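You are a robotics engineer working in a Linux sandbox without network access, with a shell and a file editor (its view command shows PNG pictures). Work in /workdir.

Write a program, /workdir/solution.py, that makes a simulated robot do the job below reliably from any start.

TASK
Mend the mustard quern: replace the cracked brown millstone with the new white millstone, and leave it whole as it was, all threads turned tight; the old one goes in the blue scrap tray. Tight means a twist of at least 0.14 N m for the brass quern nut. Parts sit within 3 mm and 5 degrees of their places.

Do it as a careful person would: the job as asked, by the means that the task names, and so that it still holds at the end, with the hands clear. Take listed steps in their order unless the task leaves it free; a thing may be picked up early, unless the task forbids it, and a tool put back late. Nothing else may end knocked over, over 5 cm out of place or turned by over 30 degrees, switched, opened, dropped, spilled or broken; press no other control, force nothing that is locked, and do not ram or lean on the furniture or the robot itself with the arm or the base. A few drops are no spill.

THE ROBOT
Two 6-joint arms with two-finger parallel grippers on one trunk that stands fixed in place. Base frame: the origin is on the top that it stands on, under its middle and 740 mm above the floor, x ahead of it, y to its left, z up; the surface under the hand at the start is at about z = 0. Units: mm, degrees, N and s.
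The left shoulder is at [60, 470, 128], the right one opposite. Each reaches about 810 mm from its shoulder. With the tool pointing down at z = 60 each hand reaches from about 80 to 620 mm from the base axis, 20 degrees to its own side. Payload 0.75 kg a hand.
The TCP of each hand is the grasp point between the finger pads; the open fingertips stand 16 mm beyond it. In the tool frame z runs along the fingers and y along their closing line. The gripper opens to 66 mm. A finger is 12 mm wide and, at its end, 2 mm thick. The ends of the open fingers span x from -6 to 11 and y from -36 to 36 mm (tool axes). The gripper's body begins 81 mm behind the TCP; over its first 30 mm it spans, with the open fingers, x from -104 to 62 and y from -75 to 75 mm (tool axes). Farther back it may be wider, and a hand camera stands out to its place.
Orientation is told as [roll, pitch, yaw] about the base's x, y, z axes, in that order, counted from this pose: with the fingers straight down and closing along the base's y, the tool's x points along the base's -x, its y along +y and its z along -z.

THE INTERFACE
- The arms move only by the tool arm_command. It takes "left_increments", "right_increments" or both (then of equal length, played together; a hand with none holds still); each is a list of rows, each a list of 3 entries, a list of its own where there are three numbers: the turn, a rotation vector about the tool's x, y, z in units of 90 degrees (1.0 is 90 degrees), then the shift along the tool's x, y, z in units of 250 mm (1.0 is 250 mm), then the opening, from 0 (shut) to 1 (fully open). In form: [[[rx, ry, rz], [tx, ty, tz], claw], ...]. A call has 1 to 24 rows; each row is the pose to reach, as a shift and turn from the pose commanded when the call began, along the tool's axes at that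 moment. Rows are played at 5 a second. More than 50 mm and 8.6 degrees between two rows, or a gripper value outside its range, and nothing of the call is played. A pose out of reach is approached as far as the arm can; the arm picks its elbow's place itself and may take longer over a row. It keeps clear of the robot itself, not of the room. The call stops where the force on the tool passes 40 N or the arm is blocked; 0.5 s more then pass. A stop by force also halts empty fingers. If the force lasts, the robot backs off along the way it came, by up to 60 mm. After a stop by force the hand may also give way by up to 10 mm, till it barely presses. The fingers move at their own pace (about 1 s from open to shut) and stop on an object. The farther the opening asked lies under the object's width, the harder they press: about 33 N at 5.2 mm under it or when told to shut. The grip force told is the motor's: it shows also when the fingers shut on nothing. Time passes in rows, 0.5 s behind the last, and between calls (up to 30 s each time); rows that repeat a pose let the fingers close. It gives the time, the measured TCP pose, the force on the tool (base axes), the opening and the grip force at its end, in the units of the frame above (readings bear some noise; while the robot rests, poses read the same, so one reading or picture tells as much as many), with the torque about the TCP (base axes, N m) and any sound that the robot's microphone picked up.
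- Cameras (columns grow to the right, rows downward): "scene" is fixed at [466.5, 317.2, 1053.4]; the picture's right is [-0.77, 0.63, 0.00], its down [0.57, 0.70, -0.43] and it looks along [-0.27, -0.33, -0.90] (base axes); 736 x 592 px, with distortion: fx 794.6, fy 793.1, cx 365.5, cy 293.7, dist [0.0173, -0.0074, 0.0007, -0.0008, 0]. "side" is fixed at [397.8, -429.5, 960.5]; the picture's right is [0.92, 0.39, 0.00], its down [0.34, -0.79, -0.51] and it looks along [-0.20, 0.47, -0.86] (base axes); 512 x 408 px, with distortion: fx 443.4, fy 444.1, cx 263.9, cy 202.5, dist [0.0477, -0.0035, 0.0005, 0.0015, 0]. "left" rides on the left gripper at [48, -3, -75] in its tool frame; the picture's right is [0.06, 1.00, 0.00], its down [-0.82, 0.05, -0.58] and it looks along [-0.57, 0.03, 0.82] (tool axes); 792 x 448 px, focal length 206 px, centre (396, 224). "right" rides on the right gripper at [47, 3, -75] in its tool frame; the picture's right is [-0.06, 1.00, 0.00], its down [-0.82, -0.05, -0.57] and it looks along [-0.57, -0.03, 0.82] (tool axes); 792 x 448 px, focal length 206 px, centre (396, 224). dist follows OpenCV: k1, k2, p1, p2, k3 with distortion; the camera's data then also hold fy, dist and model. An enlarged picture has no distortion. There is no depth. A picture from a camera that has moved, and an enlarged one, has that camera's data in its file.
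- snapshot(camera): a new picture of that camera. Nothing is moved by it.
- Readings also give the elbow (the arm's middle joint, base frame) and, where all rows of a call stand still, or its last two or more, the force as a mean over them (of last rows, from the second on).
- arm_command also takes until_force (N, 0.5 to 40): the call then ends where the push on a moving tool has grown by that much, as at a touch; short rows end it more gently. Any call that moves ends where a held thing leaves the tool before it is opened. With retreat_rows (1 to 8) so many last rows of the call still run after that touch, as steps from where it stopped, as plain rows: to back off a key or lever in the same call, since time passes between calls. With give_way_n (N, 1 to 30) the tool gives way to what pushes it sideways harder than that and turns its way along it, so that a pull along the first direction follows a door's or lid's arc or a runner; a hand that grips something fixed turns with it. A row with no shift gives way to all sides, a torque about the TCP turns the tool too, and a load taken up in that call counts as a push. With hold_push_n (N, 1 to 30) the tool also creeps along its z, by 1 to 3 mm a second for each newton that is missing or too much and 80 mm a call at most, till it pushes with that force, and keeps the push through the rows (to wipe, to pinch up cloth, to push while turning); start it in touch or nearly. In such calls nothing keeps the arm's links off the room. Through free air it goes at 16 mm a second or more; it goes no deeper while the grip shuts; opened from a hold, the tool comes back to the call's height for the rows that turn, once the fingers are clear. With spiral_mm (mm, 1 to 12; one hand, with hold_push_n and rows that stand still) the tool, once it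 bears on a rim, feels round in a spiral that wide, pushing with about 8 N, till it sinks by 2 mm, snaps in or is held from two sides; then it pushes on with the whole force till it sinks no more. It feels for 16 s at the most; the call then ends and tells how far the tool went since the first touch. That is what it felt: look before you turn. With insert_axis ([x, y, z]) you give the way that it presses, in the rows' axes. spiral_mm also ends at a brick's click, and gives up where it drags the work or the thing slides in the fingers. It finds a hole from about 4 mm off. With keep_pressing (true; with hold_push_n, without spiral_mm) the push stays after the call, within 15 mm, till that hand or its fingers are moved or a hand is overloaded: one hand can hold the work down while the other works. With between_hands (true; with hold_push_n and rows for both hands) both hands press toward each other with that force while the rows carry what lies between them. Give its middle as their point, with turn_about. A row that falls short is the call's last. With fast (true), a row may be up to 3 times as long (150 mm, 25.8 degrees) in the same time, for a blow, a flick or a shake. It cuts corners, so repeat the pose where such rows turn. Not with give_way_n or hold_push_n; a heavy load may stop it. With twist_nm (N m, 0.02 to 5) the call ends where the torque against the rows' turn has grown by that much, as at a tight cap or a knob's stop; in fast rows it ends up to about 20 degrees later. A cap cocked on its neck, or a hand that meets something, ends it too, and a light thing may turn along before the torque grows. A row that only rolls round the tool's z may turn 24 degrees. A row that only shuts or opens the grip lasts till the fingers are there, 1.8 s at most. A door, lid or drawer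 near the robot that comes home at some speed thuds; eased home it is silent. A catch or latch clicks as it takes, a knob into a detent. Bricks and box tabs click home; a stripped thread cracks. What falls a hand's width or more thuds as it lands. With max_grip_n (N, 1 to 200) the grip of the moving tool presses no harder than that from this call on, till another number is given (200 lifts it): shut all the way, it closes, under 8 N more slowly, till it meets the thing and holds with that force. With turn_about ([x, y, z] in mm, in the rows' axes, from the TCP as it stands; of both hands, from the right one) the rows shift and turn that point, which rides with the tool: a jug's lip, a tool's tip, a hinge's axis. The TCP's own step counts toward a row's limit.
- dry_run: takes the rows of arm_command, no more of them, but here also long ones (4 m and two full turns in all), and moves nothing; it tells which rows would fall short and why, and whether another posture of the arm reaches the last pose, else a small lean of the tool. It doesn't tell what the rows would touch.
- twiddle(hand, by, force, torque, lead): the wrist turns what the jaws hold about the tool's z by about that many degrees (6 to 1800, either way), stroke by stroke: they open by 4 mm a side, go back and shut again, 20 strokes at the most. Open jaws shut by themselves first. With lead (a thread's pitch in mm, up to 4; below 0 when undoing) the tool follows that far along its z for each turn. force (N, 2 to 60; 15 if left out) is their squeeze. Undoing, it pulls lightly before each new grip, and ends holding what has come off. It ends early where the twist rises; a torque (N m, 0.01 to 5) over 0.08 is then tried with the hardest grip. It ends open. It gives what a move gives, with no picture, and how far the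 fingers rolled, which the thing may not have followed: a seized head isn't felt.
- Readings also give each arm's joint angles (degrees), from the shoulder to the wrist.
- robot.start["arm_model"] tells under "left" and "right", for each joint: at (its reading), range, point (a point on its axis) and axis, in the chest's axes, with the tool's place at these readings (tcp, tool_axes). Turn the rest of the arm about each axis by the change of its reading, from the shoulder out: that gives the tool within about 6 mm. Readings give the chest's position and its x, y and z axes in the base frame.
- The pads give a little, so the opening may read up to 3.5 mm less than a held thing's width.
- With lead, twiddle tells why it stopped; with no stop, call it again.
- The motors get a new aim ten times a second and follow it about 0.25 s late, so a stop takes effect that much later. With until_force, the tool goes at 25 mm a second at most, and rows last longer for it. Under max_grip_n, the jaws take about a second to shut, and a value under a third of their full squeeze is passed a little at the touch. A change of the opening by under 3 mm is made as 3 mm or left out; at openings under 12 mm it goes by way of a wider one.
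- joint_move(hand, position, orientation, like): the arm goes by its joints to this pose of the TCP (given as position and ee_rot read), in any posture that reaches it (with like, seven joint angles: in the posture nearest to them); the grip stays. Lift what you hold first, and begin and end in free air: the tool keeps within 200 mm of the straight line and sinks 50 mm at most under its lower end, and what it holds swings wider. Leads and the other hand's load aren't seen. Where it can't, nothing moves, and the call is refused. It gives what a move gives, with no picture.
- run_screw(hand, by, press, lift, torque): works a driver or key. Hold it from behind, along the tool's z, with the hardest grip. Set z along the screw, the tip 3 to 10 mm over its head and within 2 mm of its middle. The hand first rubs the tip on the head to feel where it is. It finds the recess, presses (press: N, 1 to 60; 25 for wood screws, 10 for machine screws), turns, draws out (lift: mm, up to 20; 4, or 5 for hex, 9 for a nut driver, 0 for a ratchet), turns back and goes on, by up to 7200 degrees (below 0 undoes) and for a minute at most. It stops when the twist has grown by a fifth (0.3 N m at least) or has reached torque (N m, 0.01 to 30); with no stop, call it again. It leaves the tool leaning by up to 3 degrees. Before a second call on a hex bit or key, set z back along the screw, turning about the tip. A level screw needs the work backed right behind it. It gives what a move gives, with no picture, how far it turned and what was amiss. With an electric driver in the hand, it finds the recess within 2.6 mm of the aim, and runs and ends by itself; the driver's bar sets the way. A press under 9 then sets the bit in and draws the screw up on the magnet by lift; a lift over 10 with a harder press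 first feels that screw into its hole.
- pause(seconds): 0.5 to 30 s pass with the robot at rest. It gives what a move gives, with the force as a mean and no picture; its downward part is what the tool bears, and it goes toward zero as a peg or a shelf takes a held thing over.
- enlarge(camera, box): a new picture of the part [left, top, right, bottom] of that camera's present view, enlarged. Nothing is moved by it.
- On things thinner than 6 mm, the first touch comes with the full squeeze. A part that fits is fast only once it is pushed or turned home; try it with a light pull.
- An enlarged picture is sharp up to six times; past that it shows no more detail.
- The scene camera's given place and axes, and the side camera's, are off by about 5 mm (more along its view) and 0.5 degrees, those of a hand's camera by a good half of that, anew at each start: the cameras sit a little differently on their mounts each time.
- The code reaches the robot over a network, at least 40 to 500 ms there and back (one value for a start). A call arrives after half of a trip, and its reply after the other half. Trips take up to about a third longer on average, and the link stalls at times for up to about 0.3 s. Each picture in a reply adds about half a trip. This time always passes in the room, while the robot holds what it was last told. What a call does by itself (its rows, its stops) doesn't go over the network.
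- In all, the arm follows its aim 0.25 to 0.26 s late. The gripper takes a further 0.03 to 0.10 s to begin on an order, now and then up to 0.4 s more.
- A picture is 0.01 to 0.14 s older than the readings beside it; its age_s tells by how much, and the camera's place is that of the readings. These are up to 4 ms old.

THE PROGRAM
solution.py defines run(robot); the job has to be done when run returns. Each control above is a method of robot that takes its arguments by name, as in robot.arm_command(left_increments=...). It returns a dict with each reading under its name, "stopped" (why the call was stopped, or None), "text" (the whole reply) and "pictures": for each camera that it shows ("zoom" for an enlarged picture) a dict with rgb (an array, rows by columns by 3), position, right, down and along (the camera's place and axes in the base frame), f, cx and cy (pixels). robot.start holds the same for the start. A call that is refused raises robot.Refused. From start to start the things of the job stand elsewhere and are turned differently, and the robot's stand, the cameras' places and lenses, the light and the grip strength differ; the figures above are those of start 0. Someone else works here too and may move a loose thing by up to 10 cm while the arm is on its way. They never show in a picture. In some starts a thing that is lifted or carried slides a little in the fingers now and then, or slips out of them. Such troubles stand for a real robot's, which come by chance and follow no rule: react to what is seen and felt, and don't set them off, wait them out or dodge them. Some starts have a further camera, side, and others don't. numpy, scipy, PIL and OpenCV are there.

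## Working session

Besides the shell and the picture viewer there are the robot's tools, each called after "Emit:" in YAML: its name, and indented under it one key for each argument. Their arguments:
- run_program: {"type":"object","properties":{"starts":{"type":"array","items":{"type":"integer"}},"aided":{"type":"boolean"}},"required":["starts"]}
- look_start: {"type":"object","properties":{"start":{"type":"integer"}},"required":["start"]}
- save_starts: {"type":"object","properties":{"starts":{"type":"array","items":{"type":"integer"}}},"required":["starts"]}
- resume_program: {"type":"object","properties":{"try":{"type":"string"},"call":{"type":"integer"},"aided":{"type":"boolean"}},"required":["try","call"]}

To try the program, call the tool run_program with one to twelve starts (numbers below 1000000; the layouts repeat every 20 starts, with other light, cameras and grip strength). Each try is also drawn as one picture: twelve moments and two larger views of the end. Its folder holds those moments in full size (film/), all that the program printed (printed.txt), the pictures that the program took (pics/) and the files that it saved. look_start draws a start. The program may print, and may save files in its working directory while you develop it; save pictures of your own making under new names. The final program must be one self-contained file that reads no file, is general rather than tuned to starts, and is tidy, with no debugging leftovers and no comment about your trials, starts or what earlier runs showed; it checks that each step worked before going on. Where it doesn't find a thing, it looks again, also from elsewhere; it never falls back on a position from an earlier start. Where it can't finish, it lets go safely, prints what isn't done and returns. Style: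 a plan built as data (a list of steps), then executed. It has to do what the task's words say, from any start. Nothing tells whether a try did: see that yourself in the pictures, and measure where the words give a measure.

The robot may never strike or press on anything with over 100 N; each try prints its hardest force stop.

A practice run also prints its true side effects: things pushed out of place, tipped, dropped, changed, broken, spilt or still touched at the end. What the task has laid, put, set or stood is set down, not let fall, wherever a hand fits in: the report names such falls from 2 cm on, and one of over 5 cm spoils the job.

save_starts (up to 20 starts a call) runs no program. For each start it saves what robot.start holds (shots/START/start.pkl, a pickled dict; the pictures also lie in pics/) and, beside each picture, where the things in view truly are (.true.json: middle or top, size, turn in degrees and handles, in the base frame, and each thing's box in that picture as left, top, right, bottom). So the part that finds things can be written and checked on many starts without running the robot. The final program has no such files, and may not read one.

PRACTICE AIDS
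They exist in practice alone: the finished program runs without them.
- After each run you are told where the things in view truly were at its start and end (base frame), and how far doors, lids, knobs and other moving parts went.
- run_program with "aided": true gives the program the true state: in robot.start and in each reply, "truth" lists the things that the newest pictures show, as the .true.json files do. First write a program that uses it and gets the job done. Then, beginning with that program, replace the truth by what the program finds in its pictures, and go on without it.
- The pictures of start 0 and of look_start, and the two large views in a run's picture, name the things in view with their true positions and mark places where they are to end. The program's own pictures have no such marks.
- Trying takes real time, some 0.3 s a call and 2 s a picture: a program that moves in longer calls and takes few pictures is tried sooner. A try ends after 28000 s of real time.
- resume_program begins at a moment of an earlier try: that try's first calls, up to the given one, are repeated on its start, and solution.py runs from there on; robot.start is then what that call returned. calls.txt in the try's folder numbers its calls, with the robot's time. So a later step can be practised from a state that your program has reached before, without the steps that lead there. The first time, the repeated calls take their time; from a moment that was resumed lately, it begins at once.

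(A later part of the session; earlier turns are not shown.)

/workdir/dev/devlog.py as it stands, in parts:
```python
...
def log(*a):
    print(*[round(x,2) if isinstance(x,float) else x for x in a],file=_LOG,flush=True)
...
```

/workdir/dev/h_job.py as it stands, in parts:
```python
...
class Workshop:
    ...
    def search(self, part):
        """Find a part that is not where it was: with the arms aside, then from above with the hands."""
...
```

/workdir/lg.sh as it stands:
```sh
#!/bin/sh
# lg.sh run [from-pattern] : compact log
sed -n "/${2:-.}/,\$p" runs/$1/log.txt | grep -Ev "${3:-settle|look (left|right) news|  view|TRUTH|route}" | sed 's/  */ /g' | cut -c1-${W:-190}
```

Emit:
run_program:
  starts: [7,8,9,10,11,12,13,14,15,16,17,18]
  aided: true

```text
start 7: the program ran to its end; ended at 722 s after 299 calls; force stops 0; side effects: none; picture: runs/022_start7/film.png
truly, at the start (base frame, mm): new white millstone middle [167.0, -207.0, 21.0], turned -41.0 degrees; yellow stone cover middle [132.0, 30.0, 73.0], turned 90.0 degrees; red hand wheel middle [132.0, 31.0, 122.0], turned 90.0 degrees; brass quern nut middle [132.0, 30.0, 133.0], turned 90.0 degrees; cracked brown millstone middle [132.0, 30.0, 69.0], turned 90.0 degrees; quern scrap top [72.0, 237.0, 4.0], turned 101.0 degrees; blue scrap tray middle [72.0, 237.0, 15.0], turned 101.0 degrees
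truly, at the end (base frame, mm): new white millstone middle [133.0, 30.0, 69.0], turned -84.0 degrees; yellow stone cover middle [133.0, 30.0, 73.0], turned 90.0 degrees; red hand wheel middle [132.0, 31.0, 122.0], turned 91.0 degrees; brass quern nut middle [132.0, 30.0, 133.0], turned 137.0 degrees; cracked brown millstone middle [76.0, 238.0, 25.0], turned 30.0 degrees; quern scrap top [72.0, 236.0, 4.0], turned 101.0 degrees
The quern is mended.

start 8: the program ran to its end; ended at 214 s after 109 calls; force stops 0; side effects: none; picture: runs/022_start8/film.png
truly, at the start (base frame, mm): new white millstone middle [308.0, 224.0, 21.0], turned -36.0 degrees; yellow stone cover middle [168.0, 20.0, 73.0], turned -90.0 degrees; red hand wheel middle [168.0, 19.0, 122.0], turned -90.0 degrees; brass quern nut middle [168.0, 20.0, 133.0], turned -90.0 degrees; cracked brown millstone middle [168.0, 20.0, 69.0], turned -90.0 degrees; quern scrap top [293.0, -185.0, 4.0], turned -76.0 degrees; blue scrap tray middle [293.0, -185.0, 15.0], turned -76.0 degrees; quern leaflet middle [536.0, -33.0, 133.0], turned -100.0 degrees
truly, at the end (base frame, mm): new white millstone middle [308.0, 224.0, 21.0], turned -36.0 degrees; yellow stone cover middle [168.0, 20.0, 73.0], turned -90.0 degrees; red hand wheel middle [-72.0, 182.0, 32.0], turned -179.0 degrees; brass quern nut middle [70.0, 179.0, 7.0], turned -88.0 degrees; cracked brown millstone middle [168.0, 20.0, 69.0], turned -90.0 degrees; quern scrap top [293.0, -185.0, 4.0], turned -76.0 degrees; blue scrap tray middle [293.0, -185.0, 15.0], turned -76.0 degrees
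take the cover off: the left arm has no free way to [168.  17. 157.]
take the cover off: the left arm has no free way to [168.  17. 157.]
take the cover off: the left arm has no free way to [168.  17. 157.]
take the cover off: the left arm has no free way to [168.  17. 157.]
Not done: take the cover off; put the cracked millstone in the scrap tray; put the white millstone on; put the cover back; put the hand wheel back; start the nut on its thread; turn the nut tight; take the hands away

start 9: the program ran to its end; ended at 669 s after 295 calls; force stops 1, the hardest at 40 N; side effects: none; picture: runs/022_start9/film.png
truly, at the start (base frame, mm): new white millstone middle [255.0, 183.0, 21.0], turned -106.0 degrees; yellow stone cover middle [218.0, -30.0, 73.0], turned -90.0 degrees; red hand wheel middle [218.0, -31.0, 122.0], turned -90.0 degrees; brass quern nut middle [218.0, -30.0, 133.0], turned -90.0 degrees; cracked brown millstone middle [218.0, -30.0, 69.0], turned -90.0 degrees; quern scrap top [243.0, -224.0, 4.0], turned -109.0 degrees; blue scrap tray middle [243.0, -224.0, 15.0], turned -109.0 degrees; quern leaflet middle [529.0, -40.0, 133.0], turned -70.0 degrees
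truly, at the end (base frame, mm): new white millstone middle [219.0, -30.0, 69.0], turned -84.0 degrees; yellow stone cover middle [219.0, -29.0, 73.0], turned -90.0 degrees; red hand wheel middle [218.0, -31.0, 122.0], turned -90.0 degrees; brass quern nut middle [218.0, -30.0, 133.0], turned -169.0 degrees; cracked brown millstone middle [243.0, -224.0, 25.0], turned -90.0 degrees; quern scrap top [243.0, -224.0, 4.0], turned -109.0 degrees; blue scrap tray middle [243.0, -224.0, 15.0], turned -109.0 degrees
The quern is mended.

start 10: the program ran to its end; ended at 624 s after 292 calls; force stops 0; side effects: none; picture: runs/022_start10/film.png
truly, at the start (base frame, mm): new white millstone middle [164.0, 179.0, 21.0], turned 97.0 degrees; yellow stone cover middle [268.0, 20.0, 73.0], turned -90.0 degrees; red hand wheel middle [268.0, 19.0, 122.0], turned -90.0 degrees; brass quern nut middle [268.0, 20.0, 133.0], turned -90.0 degrees; cracked brown millstone middle [268.0, 20.0, 69.0], turned -90.0 degrees; quern scrap top [278.0, -178.0, 4.0], turned -91.0 degrees; blue scrap tray middle [278.0, -178.0, 15.0], turned -91.0 degrees; quern leaflet middle [526.0, 138.0, 133.0], turned -102.0 degrees
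truly, at the end (base frame, mm): new white millstone middle [268.0, 20.0, 69.0], turned 30.0 degrees; yellow stone cover middle [268.0, 20.0, 73.0], turned -90.0 degrees; red hand wheel middle [268.0, 19.0, 122.0], turned -90.0 degrees; brass quern nut middle [268.0, 20.0, 133.0], turned 67.0 degrees; cracked brown millstone middle [278.0, -176.0, 25.0], turned -90.0 degrees; quern scrap top [278.0, -178.0, 4.0], turned -91.0 degrees; blue scrap tray middle [278.0, -178.0, 15.0], turned -91.0 degrees; quern leaflet middle [526.0, 138.0, 133.0], turned -102.0 degrees
The quern is mended.

start 11: the program ran to its end; ended at 457 s after 230 calls; force stops 0; side effects: none; picture: runs/022_start11/film.png
truly, at the start (base frame, mm): new white millstone middle [212.0, 221.0, 21.0], turned -50.0 degrees; yellow stone cover middle [268.0, -80.0, 73.0], turned -90.0 degrees; red hand wheel middle [268.0, -81.0, 122.0], turned -90.0 degrees; brass quern nut middle [268.0, -80.0, 133.0], turned -90.0 degrees; cracked brown millstone middle [268.0, -80.0, 69.0], turned -90.0 degrees; quern scrap top [230.0, -239.0, 4.0], turned -95.0 degrees; blue scrap tray middle [230.0, -239.0, 15.0], turned -95.0 degrees; quern leaflet middle [565.0, -31.0, 133.0], turned -76.0 degrees
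truly, at the end (base frame, mm): new white millstone middle [268.0, -80.0, 69.0], turned -24.0 degrees; yellow stone cover middle [268.0, -81.0, 73.0], turned -91.0 degrees; red hand wheel middle [416.0, -161.0, 34.0], turned -97.0 degrees; brass quern nut middle [80.0, -117.0, 7.0], turned -127.0 degrees; cracked brown millstone middle [229.0, -239.0, 25.0], turned -120.0 degrees; quern scrap top [230.0, -239.0, 4.0], turned -95.0 degrees; blue scrap tray middle [230.0, -239.0, 15.0], turned -95.0 degrees
put the hand wheel back: the hand wheel is nowhere to be seen
put the hand wheel back: the hand wheel is nowhere to be seen
put the hand wheel back: the hand wheel is nowhere to be seen
put the hand wheel back: the hand wheel is nowhere to be seen
Not done: put the hand wheel back; start the nut on its thread; turn the nut tight; take the hands away

start 12: the program ran to its end; ended at 596 s after 289 calls; force stops 1, the hardest at 46 N; side effects: none; picture: runs/022_start12/film.png
truly, at the start (base frame, mm): new white millstone middle [72.0, -245.0, 21.0], turned 3.0 degrees; yellow stone cover middle [182.0, 30.0, 73.0], turned 90.0 degrees; red hand wheel middle [182.0, 31.0, 122.0], turned 90.0 degrees; brass quern nut middle [182.0, 30.0, 133.0], turned 90.0 degrees; cracked brown millstone middle [182.0, 30.0, 69.0], turned 90.0 degrees; quern scrap top [217.0, 269.0, 4.0], turned 122.0 degrees; blue scrap tray middle [217.0, 269.0, 15.0], turned 122.0 degrees
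truly, at the end (base frame, mm): new white millstone middle [183.0, 30.0, 69.0], turned -25.0 degrees; yellow stone cover middle [183.0, 29.0, 73.0], turned 90.0 degrees; red hand wheel middle [181.0, 29.0, 122.0], turned -151.0 degrees; brass quern nut middle [182.0, 30.0, 133.0], turned 107.0 degrees; cracked brown millstone middle [217.0, 269.0, 25.0], turned 90.0 degrees; quern scrap top [217.0, 269.0, 4.0], turned 122.0 degrees; blue scrap tray middle [217.0, 269.0, 15.0], turned 122.0 degrees
The quern is mended.

start 13: the program ran to its end; ended at 724 s after 345 calls; force stops 0; side effects: none; picture: runs/022_start13/film.png
truly, at the start (base frame, mm): new white millstone middle [306.0, -140.0, 21.0], turned -83.0 degrees; yellow stone cover middle [132.0, 30.0, 73.0], turned 90.0 degrees; red hand wheel middle [132.0, 31.0, 122.0], turned 90.0 degrees; brass quern nut middle [132.0, 30.0, 133.0], turned 90.0 degrees; cracked brown millstone middle [132.0, 30.0, 69.0], turned 90.0 degrees; quern scrap top [61.0, 244.0, 4.0], turned 62.0 degrees; blue scrap tray middle [61.0, 244.0, 15.0], turned 62.0 degrees
truly, at the end (base frame, mm): new white millstone middle [132.0, 30.0, 69.0], turned -152.0 degrees; yellow stone cover middle [133.0, 31.0, 73.0], turned 90.0 degrees; red hand wheel middle [131.0, 31.0, 122.0], turned 97.0 degrees; brass quern nut middle [132.0, 30.0, 133.0], turned -11.0 degrees; cracked brown millstone middle [62.0, 241.0, 25.0], turned 31.0 degrees; quern scrap top [61.0, 244.0, 4.0], turned 62.0 degrees
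unscrew the nut: the fingers missed the nut
unscrew the nut: the fingers missed the nut
The quern is mended.

start 14: the program ran to its end; ended at 619 s after 283 calls; force stops 0; side effects: none; picture: runs/022_start14/film.png
truly, at the start (base frame, mm): new white millstone middle [254.0, 104.0, 21.0], turned 120.0 degrees; yellow stone cover middle [268.0, -80.0, 73.0], turned -90.0 degrees; red hand wheel middle [268.0, -81.0, 122.0], turned -90.0 degrees; brass quern nut middle [268.0, -80.0, 133.0], turned -90.0 degrees; cracked brown millstone middle [268.0, -80.0, 69.0], turned -90.0 degrees; quern scrap top [210.0, -274.0, 4.0], turned -95.0 degrees; blue scrap tray middle [210.0, -274.0, 15.0], turned -95.0 degrees
truly, at the end (base frame, mm): new white millstone middle [268.0, -80.0, 69.0], turned 83.0 degrees; yellow stone cover middle [267.0, -79.0, 73.0], turned -90.0 degrees; red hand wheel middle [268.0, -82.0, 122.0], turned -90.0 degrees; brass quern nut middle [268.0, -80.0, 133.0], turned 106.0 degrees; cracked brown millstone middle [212.0, -273.0, 25.0], turned -90.0 degrees; quern scrap top [210.0, -274.0, 4.0], turned -95.0 degrees; blue scrap tray middle [210.0, -274.0, 15.0], turned -95.0 degrees
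The quern is mended.

start 15: the program ran to its end; ended at 772 s after 321 calls; force stops 0; side effects: none; picture: runs/022_start15/film.png
truly, at the start (base frame, mm): new white millstone middle [249.0, 217.0, 21.0], turned 61.0 degrees; yellow stone cover middle [268.0, -80.0, 73.0], turned -90.0 degrees; red hand wheel middle [268.0, -81.0, 122.0], turned -90.0 degrees; brass quern nut middle [268.0, -80.0, 133.0], turned -90.0 degrees; cracked brown millstone middle [268.0, -80.0, 69.0], turned -90.0 degrees; quern scrap top [219.0, -261.0, 4.0], turned -70.0 degrees; blue scrap tray middle [219.0, -261.0, 15.0], turned -70.0 degrees; quern leaflet middle [504.0, -93.0, 133.0], turned -78.0 degrees
truly, at the end (base frame, mm): new white millstone middle [268.0, -80.0, 69.0], turned -31.0 degrees; yellow stone cover middle [268.0, -81.0, 73.0], turned -90.0 degrees; red hand wheel middle [268.0, -81.0, 122.0], turned -90.0 degrees; brass quern nut middle [268.0, -80.0, 133.0], turned -162.0 degrees; cracked brown millstone middle [221.0, -260.0, 25.0], turned -120.0 degrees; quern scrap top [219.0, -261.0, 4.0], turned -70.0 degrees; blue scrap tray middle [219.0, -261.0, 15.0], turned -70.0 degrees
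The quern is mended.

start 16: the program ran to its end; ended at 184 s after 95 calls; force stops 0; side effects: none; picture: runs/022_start16/film.png
truly, at the start (base frame, mm): new white millstone middle [102.0, -261.0, 21.0], turned -50.0 degrees; yellow stone cover middle [132.0, -20.0, 73.0], turned 90.0 degrees; red hand wheel middle [132.0, -19.0, 122.0], turned 90.0 degrees; brass quern nut middle [132.0, -20.0, 133.0], turned 90.0 degrees; cracked brown millstone middle [132.0, -20.0, 69.0], turned 90.0 degrees; quern scrap top [195.0, 169.0, 4.0], turned 123.0 degrees; blue scrap tray middle [195.0, 169.0, 15.0], turned 123.0 degrees
truly, at the end (base frame, mm): new white millstone middle [102.0, -261.0, 21.0], turned -50.0 degrees; yellow stone cover middle [132.0, -20.0, 73.0], turned 90.0 degrees; red hand wheel middle [132.0, -19.0, 122.0], turned 90.0 degrees; brass quern nut middle [132.0, -20.0, 141.0], turned 108.0 degrees; cracked brown millstone middle [132.0, -20.0, 69.0], turned 90.0 degrees; quern scrap top [195.0, 169.0, 4.0], turned 123.0 degrees; blue scrap tray middle [195.0, 169.0, 15.0], turned 123.0 degrees
lay the nut aside: the right arm has no free way to [   8. -159.   67.]
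lay the nut aside: the right arm has no free way to [   8. -159.   67.]
lay the nut aside: the right arm has no free way to [   8. -159.   67.]
lay the nut aside: the right arm has no free way to [   8. -159.   67.]
Not done: lay the nut aside; take the hand wheel off; take the cover off; put the cracked millstone in the scrap tray; put the white millstone on; put the cover back; put the hand wheel back; start the nut on its thread; turn the nut tight; take the hands away

start 17: the program ran to its end; ended at 646 s after 314 calls; force stops 1, the hardest at 40 N; side effects: none; picture: runs/022_start17/film.png
truly, at the start (base frame, mm): new white millstone middle [123.0, -280.0, 21.0], turned 55.0 degrees; yellow stone cover middle [132.0, -20.0, 73.0], turned 90.0 degrees; red hand wheel middle [132.0, -19.0, 122.0], turned 90.0 degrees; brass quern nut middle [132.0, -20.0, 133.0], turned 90.0 degrees; cracked brown millstone middle [132.0, -20.0, 69.0], turned 90.0 degrees; quern scrap top [67.0, 224.0, 4.0], turned 68.0 degrees
truly, at the end (base frame, mm): new white millstone middle [132.0, -21.0, 69.0], turned 29.0 degrees; yellow stone cover middle [132.0, -20.0, 73.0], turned 90.0 degrees; red hand wheel middle [132.0, -19.0, 122.0], turned 90.0 degrees; brass quern nut middle [132.0, -20.0, 133.0], turned 110.0 degrees; cracked brown millstone middle [67.0, 224.0, 25.0], turned 30.0 degrees; quern scrap top [67.0, 224.0, 4.0], turned 68.0 degrees
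start the nut on its thread: the thread did not take the nut
The quern is mended.

start 18: the program ran to its end; ended at 324 s after 174 calls; force stops 5, the hardest at 40 N; side effects: none; picture: runs/022_start18/film.png
truly, at the start (base frame, mm): new white millstone middle [278.0, 152.0, 21.0], turned -147.0 degrees; yellow stone cover middle [268.0, -80.0, 73.0], turned -90.0 degrees; red hand wheel middle [268.0, -81.0, 122.0], turned -90.0 degrees; brass quern nut middle [268.0, -80.0, 133.0], turned -90.0 degrees; cracked brown millstone middle [268.0, -80.0, 69.0], turned -90.0 degrees; quern scrap top [142.0, -258.0, 4.0], turned -99.0 degrees; blue scrap tray middle [142.0, -258.0, 15.0], turned -99.0 degrees; quern leaflet middle [510.0, 34.0, 133.0], turned -76.0 degrees
truly, at the end (base frame, mm): new white millstone middle [237.0, 82.0, 21.0], turned -125.0 degrees; yellow stone cover middle [4.0, -135.0, 38.0], turned 90.0 degrees; red hand wheel middle [420.0, -378.0, 32.0], turned -150.0 degrees; brass quern nut middle [344.0, -257.0, 7.0], turned 172.0 degrees; cracked brown millstone middle [142.0, -257.0, 25.0], turned -91.0 degrees; quern scrap top [142.0, -258.0, 4.0], turned -99.0 degrees; blue scrap tray middle [142.0, -258.0, 15.0], turned -99.0 degrees
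put the white millstone on: the right arm was stopped on its way
put the white millstone on: the right arm was stopped on its way
put the white millstone on: the right arm was stopped on its way
put the white millstone on: the right arm was stopped on its way
Not done: put the white millstone on; put the cover back; put the hand wheel back; start the nut on its thread; turn the nut tight; take the hands away
```

```bash
cd /workdir; du -sh runs
```

```text
2.1G	runs
```

```bash
cd /workdir; cat > ev.py <<'E'
import sys,re,json,glob,numpy as np
# ev.py RUN... : slides, stops, troubles, moved things
for d in sys.argv[1:]:
    print('=====',d); step='';prev=None;last={}
    for l in open(f'/workdir/runs/{d}/log.txt'):
        l=l.rstrip()
        if l.startswith('#####'): step=l[6:];prev=None
        if l.startswith('gripped'): prev=None
        m=re.match(r'\s+held (\S+) z (\S+) true-est \[(.*?)\] tilt (\d+) (\d+) w (\S+)',l)
        if 'in hand' in l:
            v=np.array(re.search(r'\[(.*?)\]',l).group(1).split(),float)
            if last.get('s')==step and abs(v-last['v']).max()>2.5: print('  ',step[:28],'| in hand',last['v'],'->',v)
            last=dict(s=step,v=v);prev=None
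        if m:
            v=np.array(m.group(3).split(),float);t=int(m.group(4))
            if prev is not None and (abs(v-prev[0]).max()>3.5 or abs(t-prev[1])>4): print('  ',step[:28],'| t',m.group(1),'z',m.group(2),'slide',v-prev[0],'tilt',prev[1],'->',t,'w',prev[2],m.group(6))
            prev=v,t,m.group(6)
        if 'STOP' in l and 'torque grew' not in l: print('  ',step[:28],'|',re.sub(r'\s+',' ',l)[:170])
        if '!!!' in l or 'FAILED' in l or 'nip' in l: print('  ',step[:28],'|',l[:150])
E
python3 ev.py $(ls runs | grep 022_ | sort -t t -k3 -n)
```

```text
===== 022_start7
   turn the nut tight |   nip 0.04 [0.13 0.17 0.22 0.23 0.19 0.23 0.35]
===== 022_start8
   take the cover off | !!! TROUBLE the left arm has no free way to [168.  17. 157.]
   take the cover off | !!! TROUBLE the left arm has no free way to [168.  17. 157.]
   take the cover off | !!! TROUBLE the left arm has no free way to [168.  17. 157.]
   take the cover off | !!! TROUBLE the left arm has no free way to [168.  17. 157.]
===== 022_start9
   start the nut on its thread |  STOP 523.5 tool [211.49 -37.05 153.92] w 25.1 33.0 F [-0.5 0.5 -0.7] [0.09, -0.11, 0.0] stopped in row 4 (right hand): the force on the tool passed its limit at 40 N (th
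   start the nut on its thread | t 525.2 z 136 slide [0. 0. 0.] tilt 5 -> 0 w 25.1 25.1
   turn the nut tight |   nip 0.02 [0.08 0.23 0.26]
===== 022_start10
   turn the nut tight |   nip 0.04 [0.22 0.23 0.49]
===== 022_start11
   put the cracked millstone in | in hand [ 0.53 -0.5  45.32] -> [ 1.29 -0.55 50.65]
   put the hand wheel back | !!! TROUBLE the hand wheel is nowhere to be seen
   put the hand wheel back | !!! TROUBLE the hand wheel is nowhere to be seen
   put the hand wheel back | !!! TROUBLE the hand wheel is nowhere to be seen
   put the hand wheel back | !!! TROUBLE the hand wheel is nowhere to be seen
===== 022_start12
   put the white millstone on |  STOP 325.7 tool [182.99 28.42 142.43] w 27.7 33.0 F [ 2.4 5.5 -11. ] [0.15, -0.08, -0.05] stopped in row 9 (right hand): the force on the tool passed its limit at 46 N (
   put the white millstone on | t 329.2 z 81 slide [  0.  -5. -33.] tilt 1 -> 0 w 27.7 47.6
   turn the nut tight |   nip 0.02 [0.15 0.24 0.21 0.24 0.27]
===== 022_start13
   unscrew the nut |  STOP 173.3 tool [109.56 21.2 154.04] w 0.0 24.3 F [ 0.5 -1.2 -0.3] [-0.04, 0.02, -0.02] stopped in row 9 (left hand): the held thing left the tool; the commanded pose is
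   unscrew the nut | !!! TROUBLE the fingers missed the nut
   unscrew the nut |  STOP 192.1 tool [109.1 16.54 154.42] w 0.0 25.8 F [-0.5 1.8 -0.4] [-0.06, 0.03, 0.0] stopped in row 10 (left hand): the held thing left the tool; the commanded pose is n
   unscrew the nut | !!! TROUBLE the fingers missed the nut
   start the nut on its thread | t 560.4 z 138 slide [-1. -1.  2.] tilt 2 -> 13 w 24.8 25.1
   start the nut on its thread | t 581.4 z 138 slide [-2. -2. -1.] tilt 17 -> 0 w 25.1 36.0
   turn the nut tight |   nip 0.03 [0.12 0.13 0.17 0.19 0.2  0.24 0.24 0.3 ]
===== 022_start14
   turn the nut tight |   nip 0.04 [0.18 0.23 0.21 0.21 0.31]
===== 022_start15
   turn the nut tight |   nip 0.04 [0.07 0.21 0.26]
===== 022_start16
   lay the nut aside | !!! TROUBLE the right arm has no free way to [   8. -159.   67.]
   lay the nut aside | !!! TROUBLE the right arm has no free way to [   8. -159.   67.]
   lay the nut aside | !!! TROUBLE the right arm has no free way to [   8. -159.   67.]
   lay the nut aside | !!! TROUBLE the right arm has no free way to [   8. -159.   67.]
   lay the nut aside |  STOP 172.7 tool [133.21 -16.79 152.69] w 25.1 32.6 F [ 0.4 1.4 -3.1] [0.26, -0.03, -0.02] stopped in row 18 (right hand): the force on the tool changed by as much as was
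===== 022_start17
   start the nut on its thread |  STOP 464.6 tool [135.51 -26.28 153.26] w 24.9 33.1 F [-0.6 -3.4 -2.8] [0.14, 0.0, 0.0] stopped in row 3 (right hand): the force on the tool passed its limit at 40 N (the
   start the nut on its thread | !!! TROUBLE the thread did not take the nut
   start the nut on its thread | t 527.8 z 134 slide [ 0. -5.  0.] tilt 0 -> 0 w 24.9 36.0
   turn the nut tight |   nip 0.04 [0.13 0.2  0.24 0.26]
===== 022_start18
   put the white millstone on |  STOP 299.4 tool [280.74 126.37 46.61] w 25.7 32.7 F [ -5.4 -10.8 -2.1] [0.05, -0.2, -0.1] stopped in row 8 (right hand): the force on the tool passed its limit at 40 N (
   put the white millstone on | !!! TROUBLE the right arm was stopped on its way
   put the white millstone on |  STOP 301.7 tool [280.08 115.74 47.1 ] w 25.7 33.1 F [ -5.1 -10. -1.4] [0.08, -0.14, -0.09] stopped in row 8 (right hand): the force on the tool passed its limit at 40 N 
   put the white millstone on | !!! TROUBLE the right arm was stopped on its way
   put the white millstone on |  STOP 304.2 tool [284.19 98.15 49.49] w 25.7 32.7 F [-3.9 -9.3 -0.9] [0.03, -0.21, -0.12] stopped in row 9 (right hand): the force on the tool passed its limit at 40 N (t
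   put the white millstone on | !!! TROUBLE the right arm was stopped on its way
   put the white millstone on |  STOP 306.6 tool [283.95 83.69 51.79] w 25.7 33.0 F [-4.6 -9.1 1.6] [-0.07, -0.26, -0.16] stopped in row 9 (right hand): the force on the tool passed its limit at 40 N (t
   put the white millstone on | !!! TROUBLE the right arm was stopped on its way
   put the white millstone on |  STOP 310.3 tool [238.74 76.24 51.98] w 25.7 33.3 F [-4.9 -9.2 1.1] [0.17, -0.12, -0.08] stopped in row 12 (right hand): the force on the tool passed its limit at 40 N (t
   put the white millstone on | t 313.8 z 6 slide [-3.  1. -4.] tilt 5 -> 0 w 25.7 47.9
```

```bash
cd /workdir; f(){ sed 's/TRUTH.*| WHL/TRUTH WHL/; s/| OLD.*//'; }; echo ---11; W=200 ./lg.sh 022_start11 'take the hand wheel off' 'settle|look (left|right) news|route' | grep -E 'WHL|wheel|####' | sed 's/TRUTH.*| WHL/TRUTH WHL/; s/| NUT.*//' | uniq | head -60; echo ---12;  W=200 ./lg.sh 022_start12 . 'settle|look (left|right) news|route' | grep -E 'WHL|wheel|####|knob|quern' | sed 's/TRUTH.*WHL/TRUTH WHL/; s/| NUT.*//' | uniq | head -70
```

```text
---11
##### take the hand wheel off
 examine hand wheel [277.79 -80.97 89.03] -90.65 0.78
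 reach hand wheel [277.79 -81.13 89.36] 0.81
 reach hand wheel [277.59 -81.1 89.36] 0.84
 TRUTH WHL 268,-81,122 y-90 t0 
 in hand hand wheel [-1.7 -0.53 35.9 ] [0.55 0.31 0. ] 0.82
 in hand hand wheel [-1.58 -0.63 35.81] [-0.11 0.1 -0. ] 0.81
 TRUTH WHL 421,-241,32 y-90 t0 
 spot hand wheel [ 430.9 -240.62 0. ] 0.81
 examine hand wheel [ 430.47 -240.83 -0.84] -90.13 0.88
 TRUTH WHL 421,-241,32 y-90 t0 
##### take the cover off
 TRUTH WHL 421,-241,32 y-90 t0 
 spot hand wheel [ 314.47 -154.83 0. ] 0.01
 TRUTH WHL 421,-241,32 y-90 t0 
##### put the cracked millstone in the scrap tray
 spot hand wheel [ 556.47 -196.83 0. ] 0.24
 TRUTH WHL 421,-241,32 y-90 t0 
 spot hand wheel [ 552.47 -184.83 0. ] 0.15
 TRUTH WHL 421,-241,32 y-90 t0 
##### put the white millstone on
 TRUTH WHL 421,-241,32 y-90 t0 
##### put the cover back
 TRUTH WHL 421,-241,32 y-90 t0 
##### put the hand wheel back
 spot hand wheel [ 418.47 -118.83 0. ] 0.52
 examine hand wheel [ 414.92 -117.06 0.26] -113.2 0.39
 spot hand wheel [ 436. -176. 0.] 0.24
!!! TROUBLE the hand wheel is nowhere to be seen 
 TRUTH WHL 416,-161,34 y-97 t36 
 spot hand wheel [ 418.47 -116.83 0. ] 0.52
 examine hand wheel [ 414.98 -116.15 0.26] 67.18 0.37
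 spot hand wheel [ 436. -176. 0.] 0.24
!!! TROUBLE the hand wheel is nowhere to be seen 
 TRUTH WHL 416,-161,34 y-97 t36 
 spot hand wheel [ 418.47 -116.83 0. ] 0.52
 examine hand wheel [ 415.18 -116.83 0.24] 63.78 0.36
 spot hand wheel [ 436. -176. 0.] 0.24
!!! TROUBLE the hand wheel is nowhere to be seen 
 TRUTH WHL 416,-161,34 y-97 t36 
 spot hand wheel [ 418.47 -116.83 0. ] 0.52
 examine hand wheel [ 414.82 -116.15 0.3 ] 67.45 0.38
 spot hand wheel [ 436. -176. 0.] 0.24
!!! TROUBLE the hand wheel is nowhere to be seen 
 TRUTH WHL 416,-161,34 y-97 t36 
---12
##### look over the table
 spot hand wheel [182. 28. 90.] 0.7
 TRUTH WHL 182,31,122 y90 t0 
##### measure the quern
 knob [ 90. 210. 330.] [0.43 0.85 0.1 ]
 quern [181.61 27.7 126.21] 0.94 [181.45 27.26 90.08] -150.12 0.76 -184.55 35.45
 TRUTH WHL 182,31,122 y90 t0 
##### unscrew the nut
 TRUTH WHL 182,31,122 y90 t0 
##### lay the nut aside
 TRUTH WHL 182,31,122 y90 t0 
##### take the hand wheel off
 knob [ 91.5 211.5 331.5] [0.93 0.29 0.29]
 examine hand wheel [181.37 27.24 89.86] 91.78 0.78
 reach hand wheel [181.45 27.07 90.26] 0.77
 reach hand wheel [181.18 26.7 90.44] 0.79
 TRUTH WHL 182,30,122 y89 t0 
 in hand hand wheel [-1.84 0.02 34.23] [-0.53 -0.21 0. ] 0.84
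 in hand hand wheel [-1.83 -0.01 34.29] [-0.02 0.36 0. ] 0.82
 TRUTH WHL 350,144,32 y120 t1 
 spot hand wheel [349.87 140.03 0. ] 0.8
 knob [ 1.5 121.5 241.5] [0.29 0.93 0.29]
 examine hand wheel [350.06 139.92 -0.47] 120.01 0.85
 TRUTH WHL 350,144,32 y120 t0 
##### take the cover off
 TRUTH WHL 350,144,32 y120 t0 
 spot hand wheel [350.06 141.92 0. ] 0.69
 TRUTH WHL 350,144,32 y120 t0 
##### put the cracked millstone in the scrap tray
 spot hand wheel [350.06 141.92 0. ] 0.68
 TRUTH WHL 350,144,32 y120 t0 
 spot hand wheel [350.06 141.92 0. ] 0.69
 TRUTH WHL 350,144,32 y120 t0 
##### put the white millstone on
 TRUTH WHL 350,144,32 y120 t0 
##### put the cover back
 TRUTH WHL 350,144,32 y120 t0 
##### put the hand wheel back
 spot hand wheel [350.06 139.92 0. ] 0.79
 knob [ 1.5 121.5 241.5] [0.29 0.93 0.29]
 examine hand wheel [350.14 139.93 -0.46] 119.99 0.82
 reach hand wheel [349.84 140.03 0.15] 0.76
 reach hand wheel [349.96 140.22 0.16] 0.77
 TRUTH WHL 351,143,32 y120 t0 
 in hand hand wheel [-1.51 -0.09 35.19] [-0.73 -0.18 -0. ] 0.79
 in hand hand wheel [-1.43 0.04 35.15] [ 0.13 0.37 -0. ] 0.82
 TRUTH WHL 181,29,172 y-151 t1 
 TRUTH WHL 181,29,160 y-150 t0 
 TRUTH WHL 181,29,122 y-151 t0 
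 knob [ 90. 210. 330.] [0.29 0.93 0.29]
 examine hand wheel [181.79 27.55 89.51] -152.81 0.78
 TRUTH WHL 181,29,122 y-151 t0 
##### start the nut on its thread
 TRUTH WHL 181,29,122 y-151 t0 
##### turn the nut tight
 TRUTH WHL 181,29,122 y-151 t0 
##### take the hands away
 TRUTH WHL 181,29,122 y-151 t0 
```

View /workdir/runs/022_start11/film.png

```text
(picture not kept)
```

```bash
cd /workdir; echo ---13; W=200 ./lg.sh 022_start13 'measure the q' 'look (left|right) news|route|view|spot' | sed 's/TRUTH.*WHL/TRUTH WHL/; s/| OLD.*//' | awk '/lay the nut/{exit}1' | tail -48;  W=200 ./lg.sh 022_start13 'put the hand wheel back' 'settle|look (left|right) news|route|view|spot' | sed 's/TRUTH.*WHL/TRUTH WHL/; s/| OLD.*//' | head -56
```

```text
---13
 settle 87.8 [-0.07 0.37 0.64] [ 0.05 0.12 -0.14] F [ 0. 1.1 -1.6] b [ 0.06 -0.8 -0.49 -0.17 -0.21 -0.14]
pulled 91.8 tool [130.27 22.59 150.17] w 25.1 32.9 F [ -0.5 -1.4 -16.8] [-0.28, -0.01, 0.0] 
 TRUTH WHL 131,31,122 y152 t0 | NUT 132,30,136 y-86 t0 |
 settle 96.9 [ 0.24 -0.15 0.48] [-0.1 -0.15 0.16] F [ 0.1 2.8 -1.5] b [ 0.07 -0.77 -0.49 -0.23 -0.18 -0.03]
pulled 100.9 tool [130.57 23. 150.28] w 26.4 33.1 F [ 0.3 1.6 -15.4] [-0.24, -0.02, 0.02] 
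 TRUTH WHL 131,31,122 y152 t0 | NUT 132,30,137 y104 t0 |
 settle 106.1 [-0.17 0.16 -0.68] [ 0.05 0.12 -0.04] F [ 1. -3.2 1.4] b [ 0.06 -0.78 -0.54 -0.18 -0.15 -0.07]
pulled 110.0 tool [130.68 23.4 149.63] w 27.0 32.9 F [ 0.1 1.9 -14.1] [-0.25, -0.06, 0.0] 
 TRUTH WHL 131,31,122 y152 t0 | NUT 132,30,138 y-66 t0 |
 settle 115.1 [ 0.14 -0.04 -0.91] [ 0.28 0.11 -0.14] F [-0.4 1.6 -2. ] b [ 0.04 -0.9 -0.45 -0.15 -0.27 -0.17]
pulled 119.0 tool [130.59 23.9 151.35] w 25.1 32.6 F [ 1.6 0. -15.7] [-0.04, 0.07, 0.01] 
 TRUTH WHL 131,31,122 y152 t0 | NUT 132,30,139 y135 t0 |
 settle 124.2 [ 0.54 -0.45 0.93] [-0.1 -0.15 0.17] F [ 0.5 -2.9 0.1] b [ 0.03 -0.89 -0.36 -0.21 -0.29 -0.07]
pulled 128.2 tool [130.9 24. 152.75] w 25.1 33.1 F [ -0.1 3.8 -15.3] [-0.23, -0.12, -0.04] 
 TRUTH WHL 131,31,122 y152 t0 | NUT 132,30,139 y-42 t0 |
 settle 133.4 [ 0.04 0.06 -0.73] [ 0.09 -0.02 0.07] F [ 0.4 -2.3 0.2] b [ 0.04 -0.93 -0.38 -0.23 -0.28 -0.03]
pulled 137.5 tool [130.17 22.09 152.09] w 25.1 33.3 F [ 0.3 -1.3 -16.5] [-0.25, -0.08, 0.0] 
 TRUTH WHL 131,31,122 y152 t0 | NUT 132,30,140 y139 t0 |
 settle 142.7 [-0.36 0.06 -0.48] [0.05 0.11 0.17] F [-1. 0.1 -1.3] b [ 0.04 -0.95 -0.4 -0.18 -0.27 0.04]
pulled 146.6 tool [130.37 22.29 153.62] w 25.1 32.8 F [ 0.5 -3.6 -16.8] [-0.24, -0.15, 0.03] 
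 TRUTH WHL 131,31,122 y152 t0 | NUT 132,30,140 y-41 t0 |
 settle 151.8 [ 0.03 -0.95 -0.05] [-0.08 0.09 -0.23] F [ 0.9 -1.2 0.1] b [ 0.02 -1.02 -0.3 -0.13 -0.27 -0.09]
pulled 156.1 tool [130.79 24.31 156.36] w 26.4 32.4 F [ 0.5 0.8 -3. ] [-0.09, -0.09, 0.01] 
 TRUTH WHL 131,31,122 y152 t0 | NUT 132,30,144 y148 t0 |
 settle 161.2 [0.35 0.25 1.91] [-0.24 -0.18 0.08] F [-1. 4.8 -1.8] b [ 0.03 -0.88 -0.32 -0.21 -0.26 -0.03]
pulled 165.1 tool [129.5 24.92 156.37] w 25.1 32.9 F [ 0.1 0.6 -1.8] [-0.11, -0.05, 0.07] 
 TRUTH WHL 131,31,122 y152 t0 | NUT 132,35,143 y-36 t13 |
 settle 170.3 [-0.76 0.47 0.69] [-0.22 0.05 -0.23] F [ 0.1 -1.9 -0.2] b [ 0.06 -0.74 -0.47 -0.17 -0.15 -0.13]
 STOP 173.3 tool [109.56 21.2 154.04] w 0.0 24.3 F [ 0.5 -1.2 -0.3] [-0.04, 0.02, -0.02] stopped in row 9 (left hand): the held thing left the tool; the commanded pose is now the measured one stopped 
!!! TROUBLE the fingers missed the nut 
 TRUTH WHL 131,31,122 y151 t1 | NUT 132,30,141 y-45 t0 
== STATE c92 call 92
 resync [-1.04 0.54 5.06] [-0.85 -0.07 -0.23]
 settle 187.6 [ 2.02 -0.47 -0.35] [0.03 0.15 0.16] F [-0.9 4.3 -1.7] b [-0.1 -0.84 -0.35 -0.09 -0.19 -0.21]
 settle 189.0 [ 1.02 -1.79 -0.58] [-0.35 -0.11 0.17] F [ 0.4 -2. 0.4] b [-0.13 -0.91 -0.3 -0.12 0.01 -0.16]
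 STOP 192.1 tool [109.1 16.54 154.42] w 0.0 25.8 F [-0.5 1.8 -0.4] [-0.06, 0.03, 0.0] stopped in row 10 (left hand): the held thing left the tool; the commanded pose is now the measured one stopped in
!!! TROUBLE the fingers missed the nut 
 TRUTH WHL 131,30,122 y150 t0 | NUT 132,30,141 y-77 t0 
== STATE c100 call 100
 resync [-2.04 0.44 5.3 ] [-0.7 -0.14 -0.44]
 settle 207.5 [-0.32 1.79 1.23] [-0.05 -0.04 0.18] F [-0.1 1.8 -0.5] b [-0.12 -0.7 -0.5 -0.14 0.03 -0.06]
 settle 208.9 [0.06 0.07 0.5 ] [-0.13 0.03 -0.22] F [ 0.2 0.4 -1. ] b [-0.14 -0.64 -0.54 -0.11 0.07 -0.18]
pulled 212.8 tool [131. 22.1 161.37] w 27.0 33.2 F [-0.5 2.6 -3.1] [-0.11, 0.02, 0.0] 
 TRUTH WHL 131,30,122 y150 t0 | NUT 132,29,148 y113 t0 |
 held 214.9 z 163 true-est [2. 6. 4.] tilt 0 0 w 27.0
 in hand brass nut [ 2.14 -0.03 16.06] [-1.86 2.52 0.04] 0.92
 TRUTH WHL 131,30,122 y150 t0 | NUT 133,29,174 y113 t0 
== STATE 3 call 109
##### put the hand wheel back
 knob [ 31.5 151.5 271.5] [0.29 0.29 0.03]
 examine hand wheel [ 71.41 -197.22 1.7 ] 150.17 0.85
 reach hand wheel [ 71.18 -197.48 2. ] 0.75
 reach hand wheel [ 71.02 -197.45 2.17] 0.75
gripped 490.9 tool [ 71.5 -196.11 38.18] w 27.9 32.7 F [ 0. 2.4 -0.2] [-0.09, 0.04, -0.05] 
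 TRUTH WHL 75,-182,32 y152 t1 | NUT 291,127,7 y53 t0 
 held 492.9 z 32 true-est [ 4. 15. -2.] tilt 0 1 w 27.9
 in hand hand wheel [-1.37 -0.09 37.09] [ 1.37 -0.14 -0.01] 0.76
 held 499.3 z 139 true-est [ 3. 10. -3.] tilt 2 0 w 27.9
 held 500.1 z 139 true-est [ 3. 9. -3.] tilt 2 1 w 27.9
 in hand hand wheel [-0.77 0.52 36.7 ] [-0.7 1.04 -0.01] 0.82
 held 502.7 z 137 true-est [ 2. 10. -3.] tilt 1 0 w 27.9
 held 504.4 z 139 true-est [ 3. 9. -3.] tilt 1 0 w 27.9
 held 505.8 z 139 true-est [ 2. 9. -4.] tilt 1 0 w 27.9
 held 507.3 z 141 true-est [ 2. 9. -3.] tilt 1 0 w 27.9
 held 508.8 z 138 true-est [ 2. 10. -3.] tilt 1 0 w 27.9
 held 510.5 z 138 true-est [ 2. 10. -3.] tilt 1 0 w 27.6
over 510.5 tool [128.99 21.28 174.89] w 27.6 32.8 F [-0.6 -4.1 -4. ] [0.12, -0.06, -0.03] 
 TRUTH WHL 132,32,167 y97 t1 | NUT 291,127,7 y53 t0 
 held 512.5 z 129 true-est [ 3. 10. -3.] tilt 5 0 w 27.6
entered 128.9 512.5 tool [130.02 22.3 165.58] w 27.6 33.0 F [-0.3 3.7 0.7] [-0.09, 0.06, 0.02] 
 TRUTH WHL 134,33,158 y99 t5 | NUT 291,127,7 y53 t0 
 held 514.9 z 93 true-est [ 2. 10. -2.] tilt 2 0 w 27.3
 held 516.6 z 92 true-est [ 3. 10. -1.] tilt 2 0 w 27.3
letting go 516.6 tool [128.54 20.58 129.08] w 27.3 32.8 F [-0.8 0.2 8.9] [-0.17, 0.01, -0.05] 
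 TRUTH WHL 132,32,123 y100 t2 | NUT 291,127,7 y53 t0 
 held 517.8 z 93 true-est [ 2. 9. -3.] tilt 0 0 w 44.3
 knob [ 97.5 217.5 337.5] [0.29 0.03 0.29]
 examine hand wheel [130.32 24.51 90.66] 97.95 0.59
 TRUTH WHL 132,31,122 y98 t0 | NUT 291,127,7 y53 t0 
== STATE 10 call 267
##### start the nut on its thread
 examine brass nut [291.67 119.75 1.22] -60.05 0.95
 reach brass nut [291.5 120.13 1.82] 0.97
 reach brass nut [291.32 120.07 1.79] 0.94
gripped 543.1 tool [291.28 119.4 19.69] w 24.8 32.8 F [-2.1 0.2 0. ] [0.06, 0.05, -0.01] 
 TRUTH WHL 132,31,122 y98 t0 | NUT 291,126,7 y53 t0 
 held 545.1 z 24 true-est [-0. 6. -2.] tilt 0 0 w 24.8
 in hand brass nut [ 1.23 0.1 17.57] [-0.47 -0.93 0. ] 0.97
 held 551.3 z 192 true-est [ 2. 8. -5.] tilt 1 1 w 24.8
 held 554.4 z 151 true-est [ 2. 9. -5.] tilt 1 0 w 24.8
 in hand brass nut [ 1.22 0.19 17.24] [ 1.11 -0.15 0. ] 0.97
 held 557.1 z 140 true-est [ 2. 10. -4.] tilt 2 0 w 24.8
 held 558.6 z 141 true-est [ 3. 9. -5.] tilt 2 0 w 24.8
over 558.6 tool [130.87 24.3 157.78] w 24.8 33.5 F [ 0.9 -0.1 -1. ] [-0.04, -0.03, 0.03] 
 TRUTH WHL 132,31,122 y98 t0 | NUT 133,32,143 y-178 t2 
 held 560.4 z 138 true-est [ 2. 8. -3.] tilt 13 1 w 25.1
entered 137.9 560.4 tool [130.43 22.29 155.06] w 25.1 33.1 F [-0.8 0.6 5.3] [-0.08, -0.05, -0.01] 
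 TRUTH WHL 132,31,122 y98 t0 | NUT 132,28,142 y-179 t13 
 held 565.9 z 138 true-est [ 2. 8. -3.] tilt 13 1 w 25.1
 held 567.5 z 138 true-est [ 2. 8. -3.] tilt 13 1 w 25.1
entered 138.0 567.5 tool [130.53 22.7 155.14] w 25.1 32.8 F [ 0.6 -2.3 8.4] [-0.01, 0.0, -0.01] 
 TRUTH WHL 132,31,122 y98 t0 | NUT 132,29,142 y-179 t13 
 held 573.1 z 138 true-est [ 1. 8. -3.] tilt 13 1 w 25.1
 held 574.7 z 138 true-est [ 2. 8. -3.] tilt 13 1 w 25.1
```

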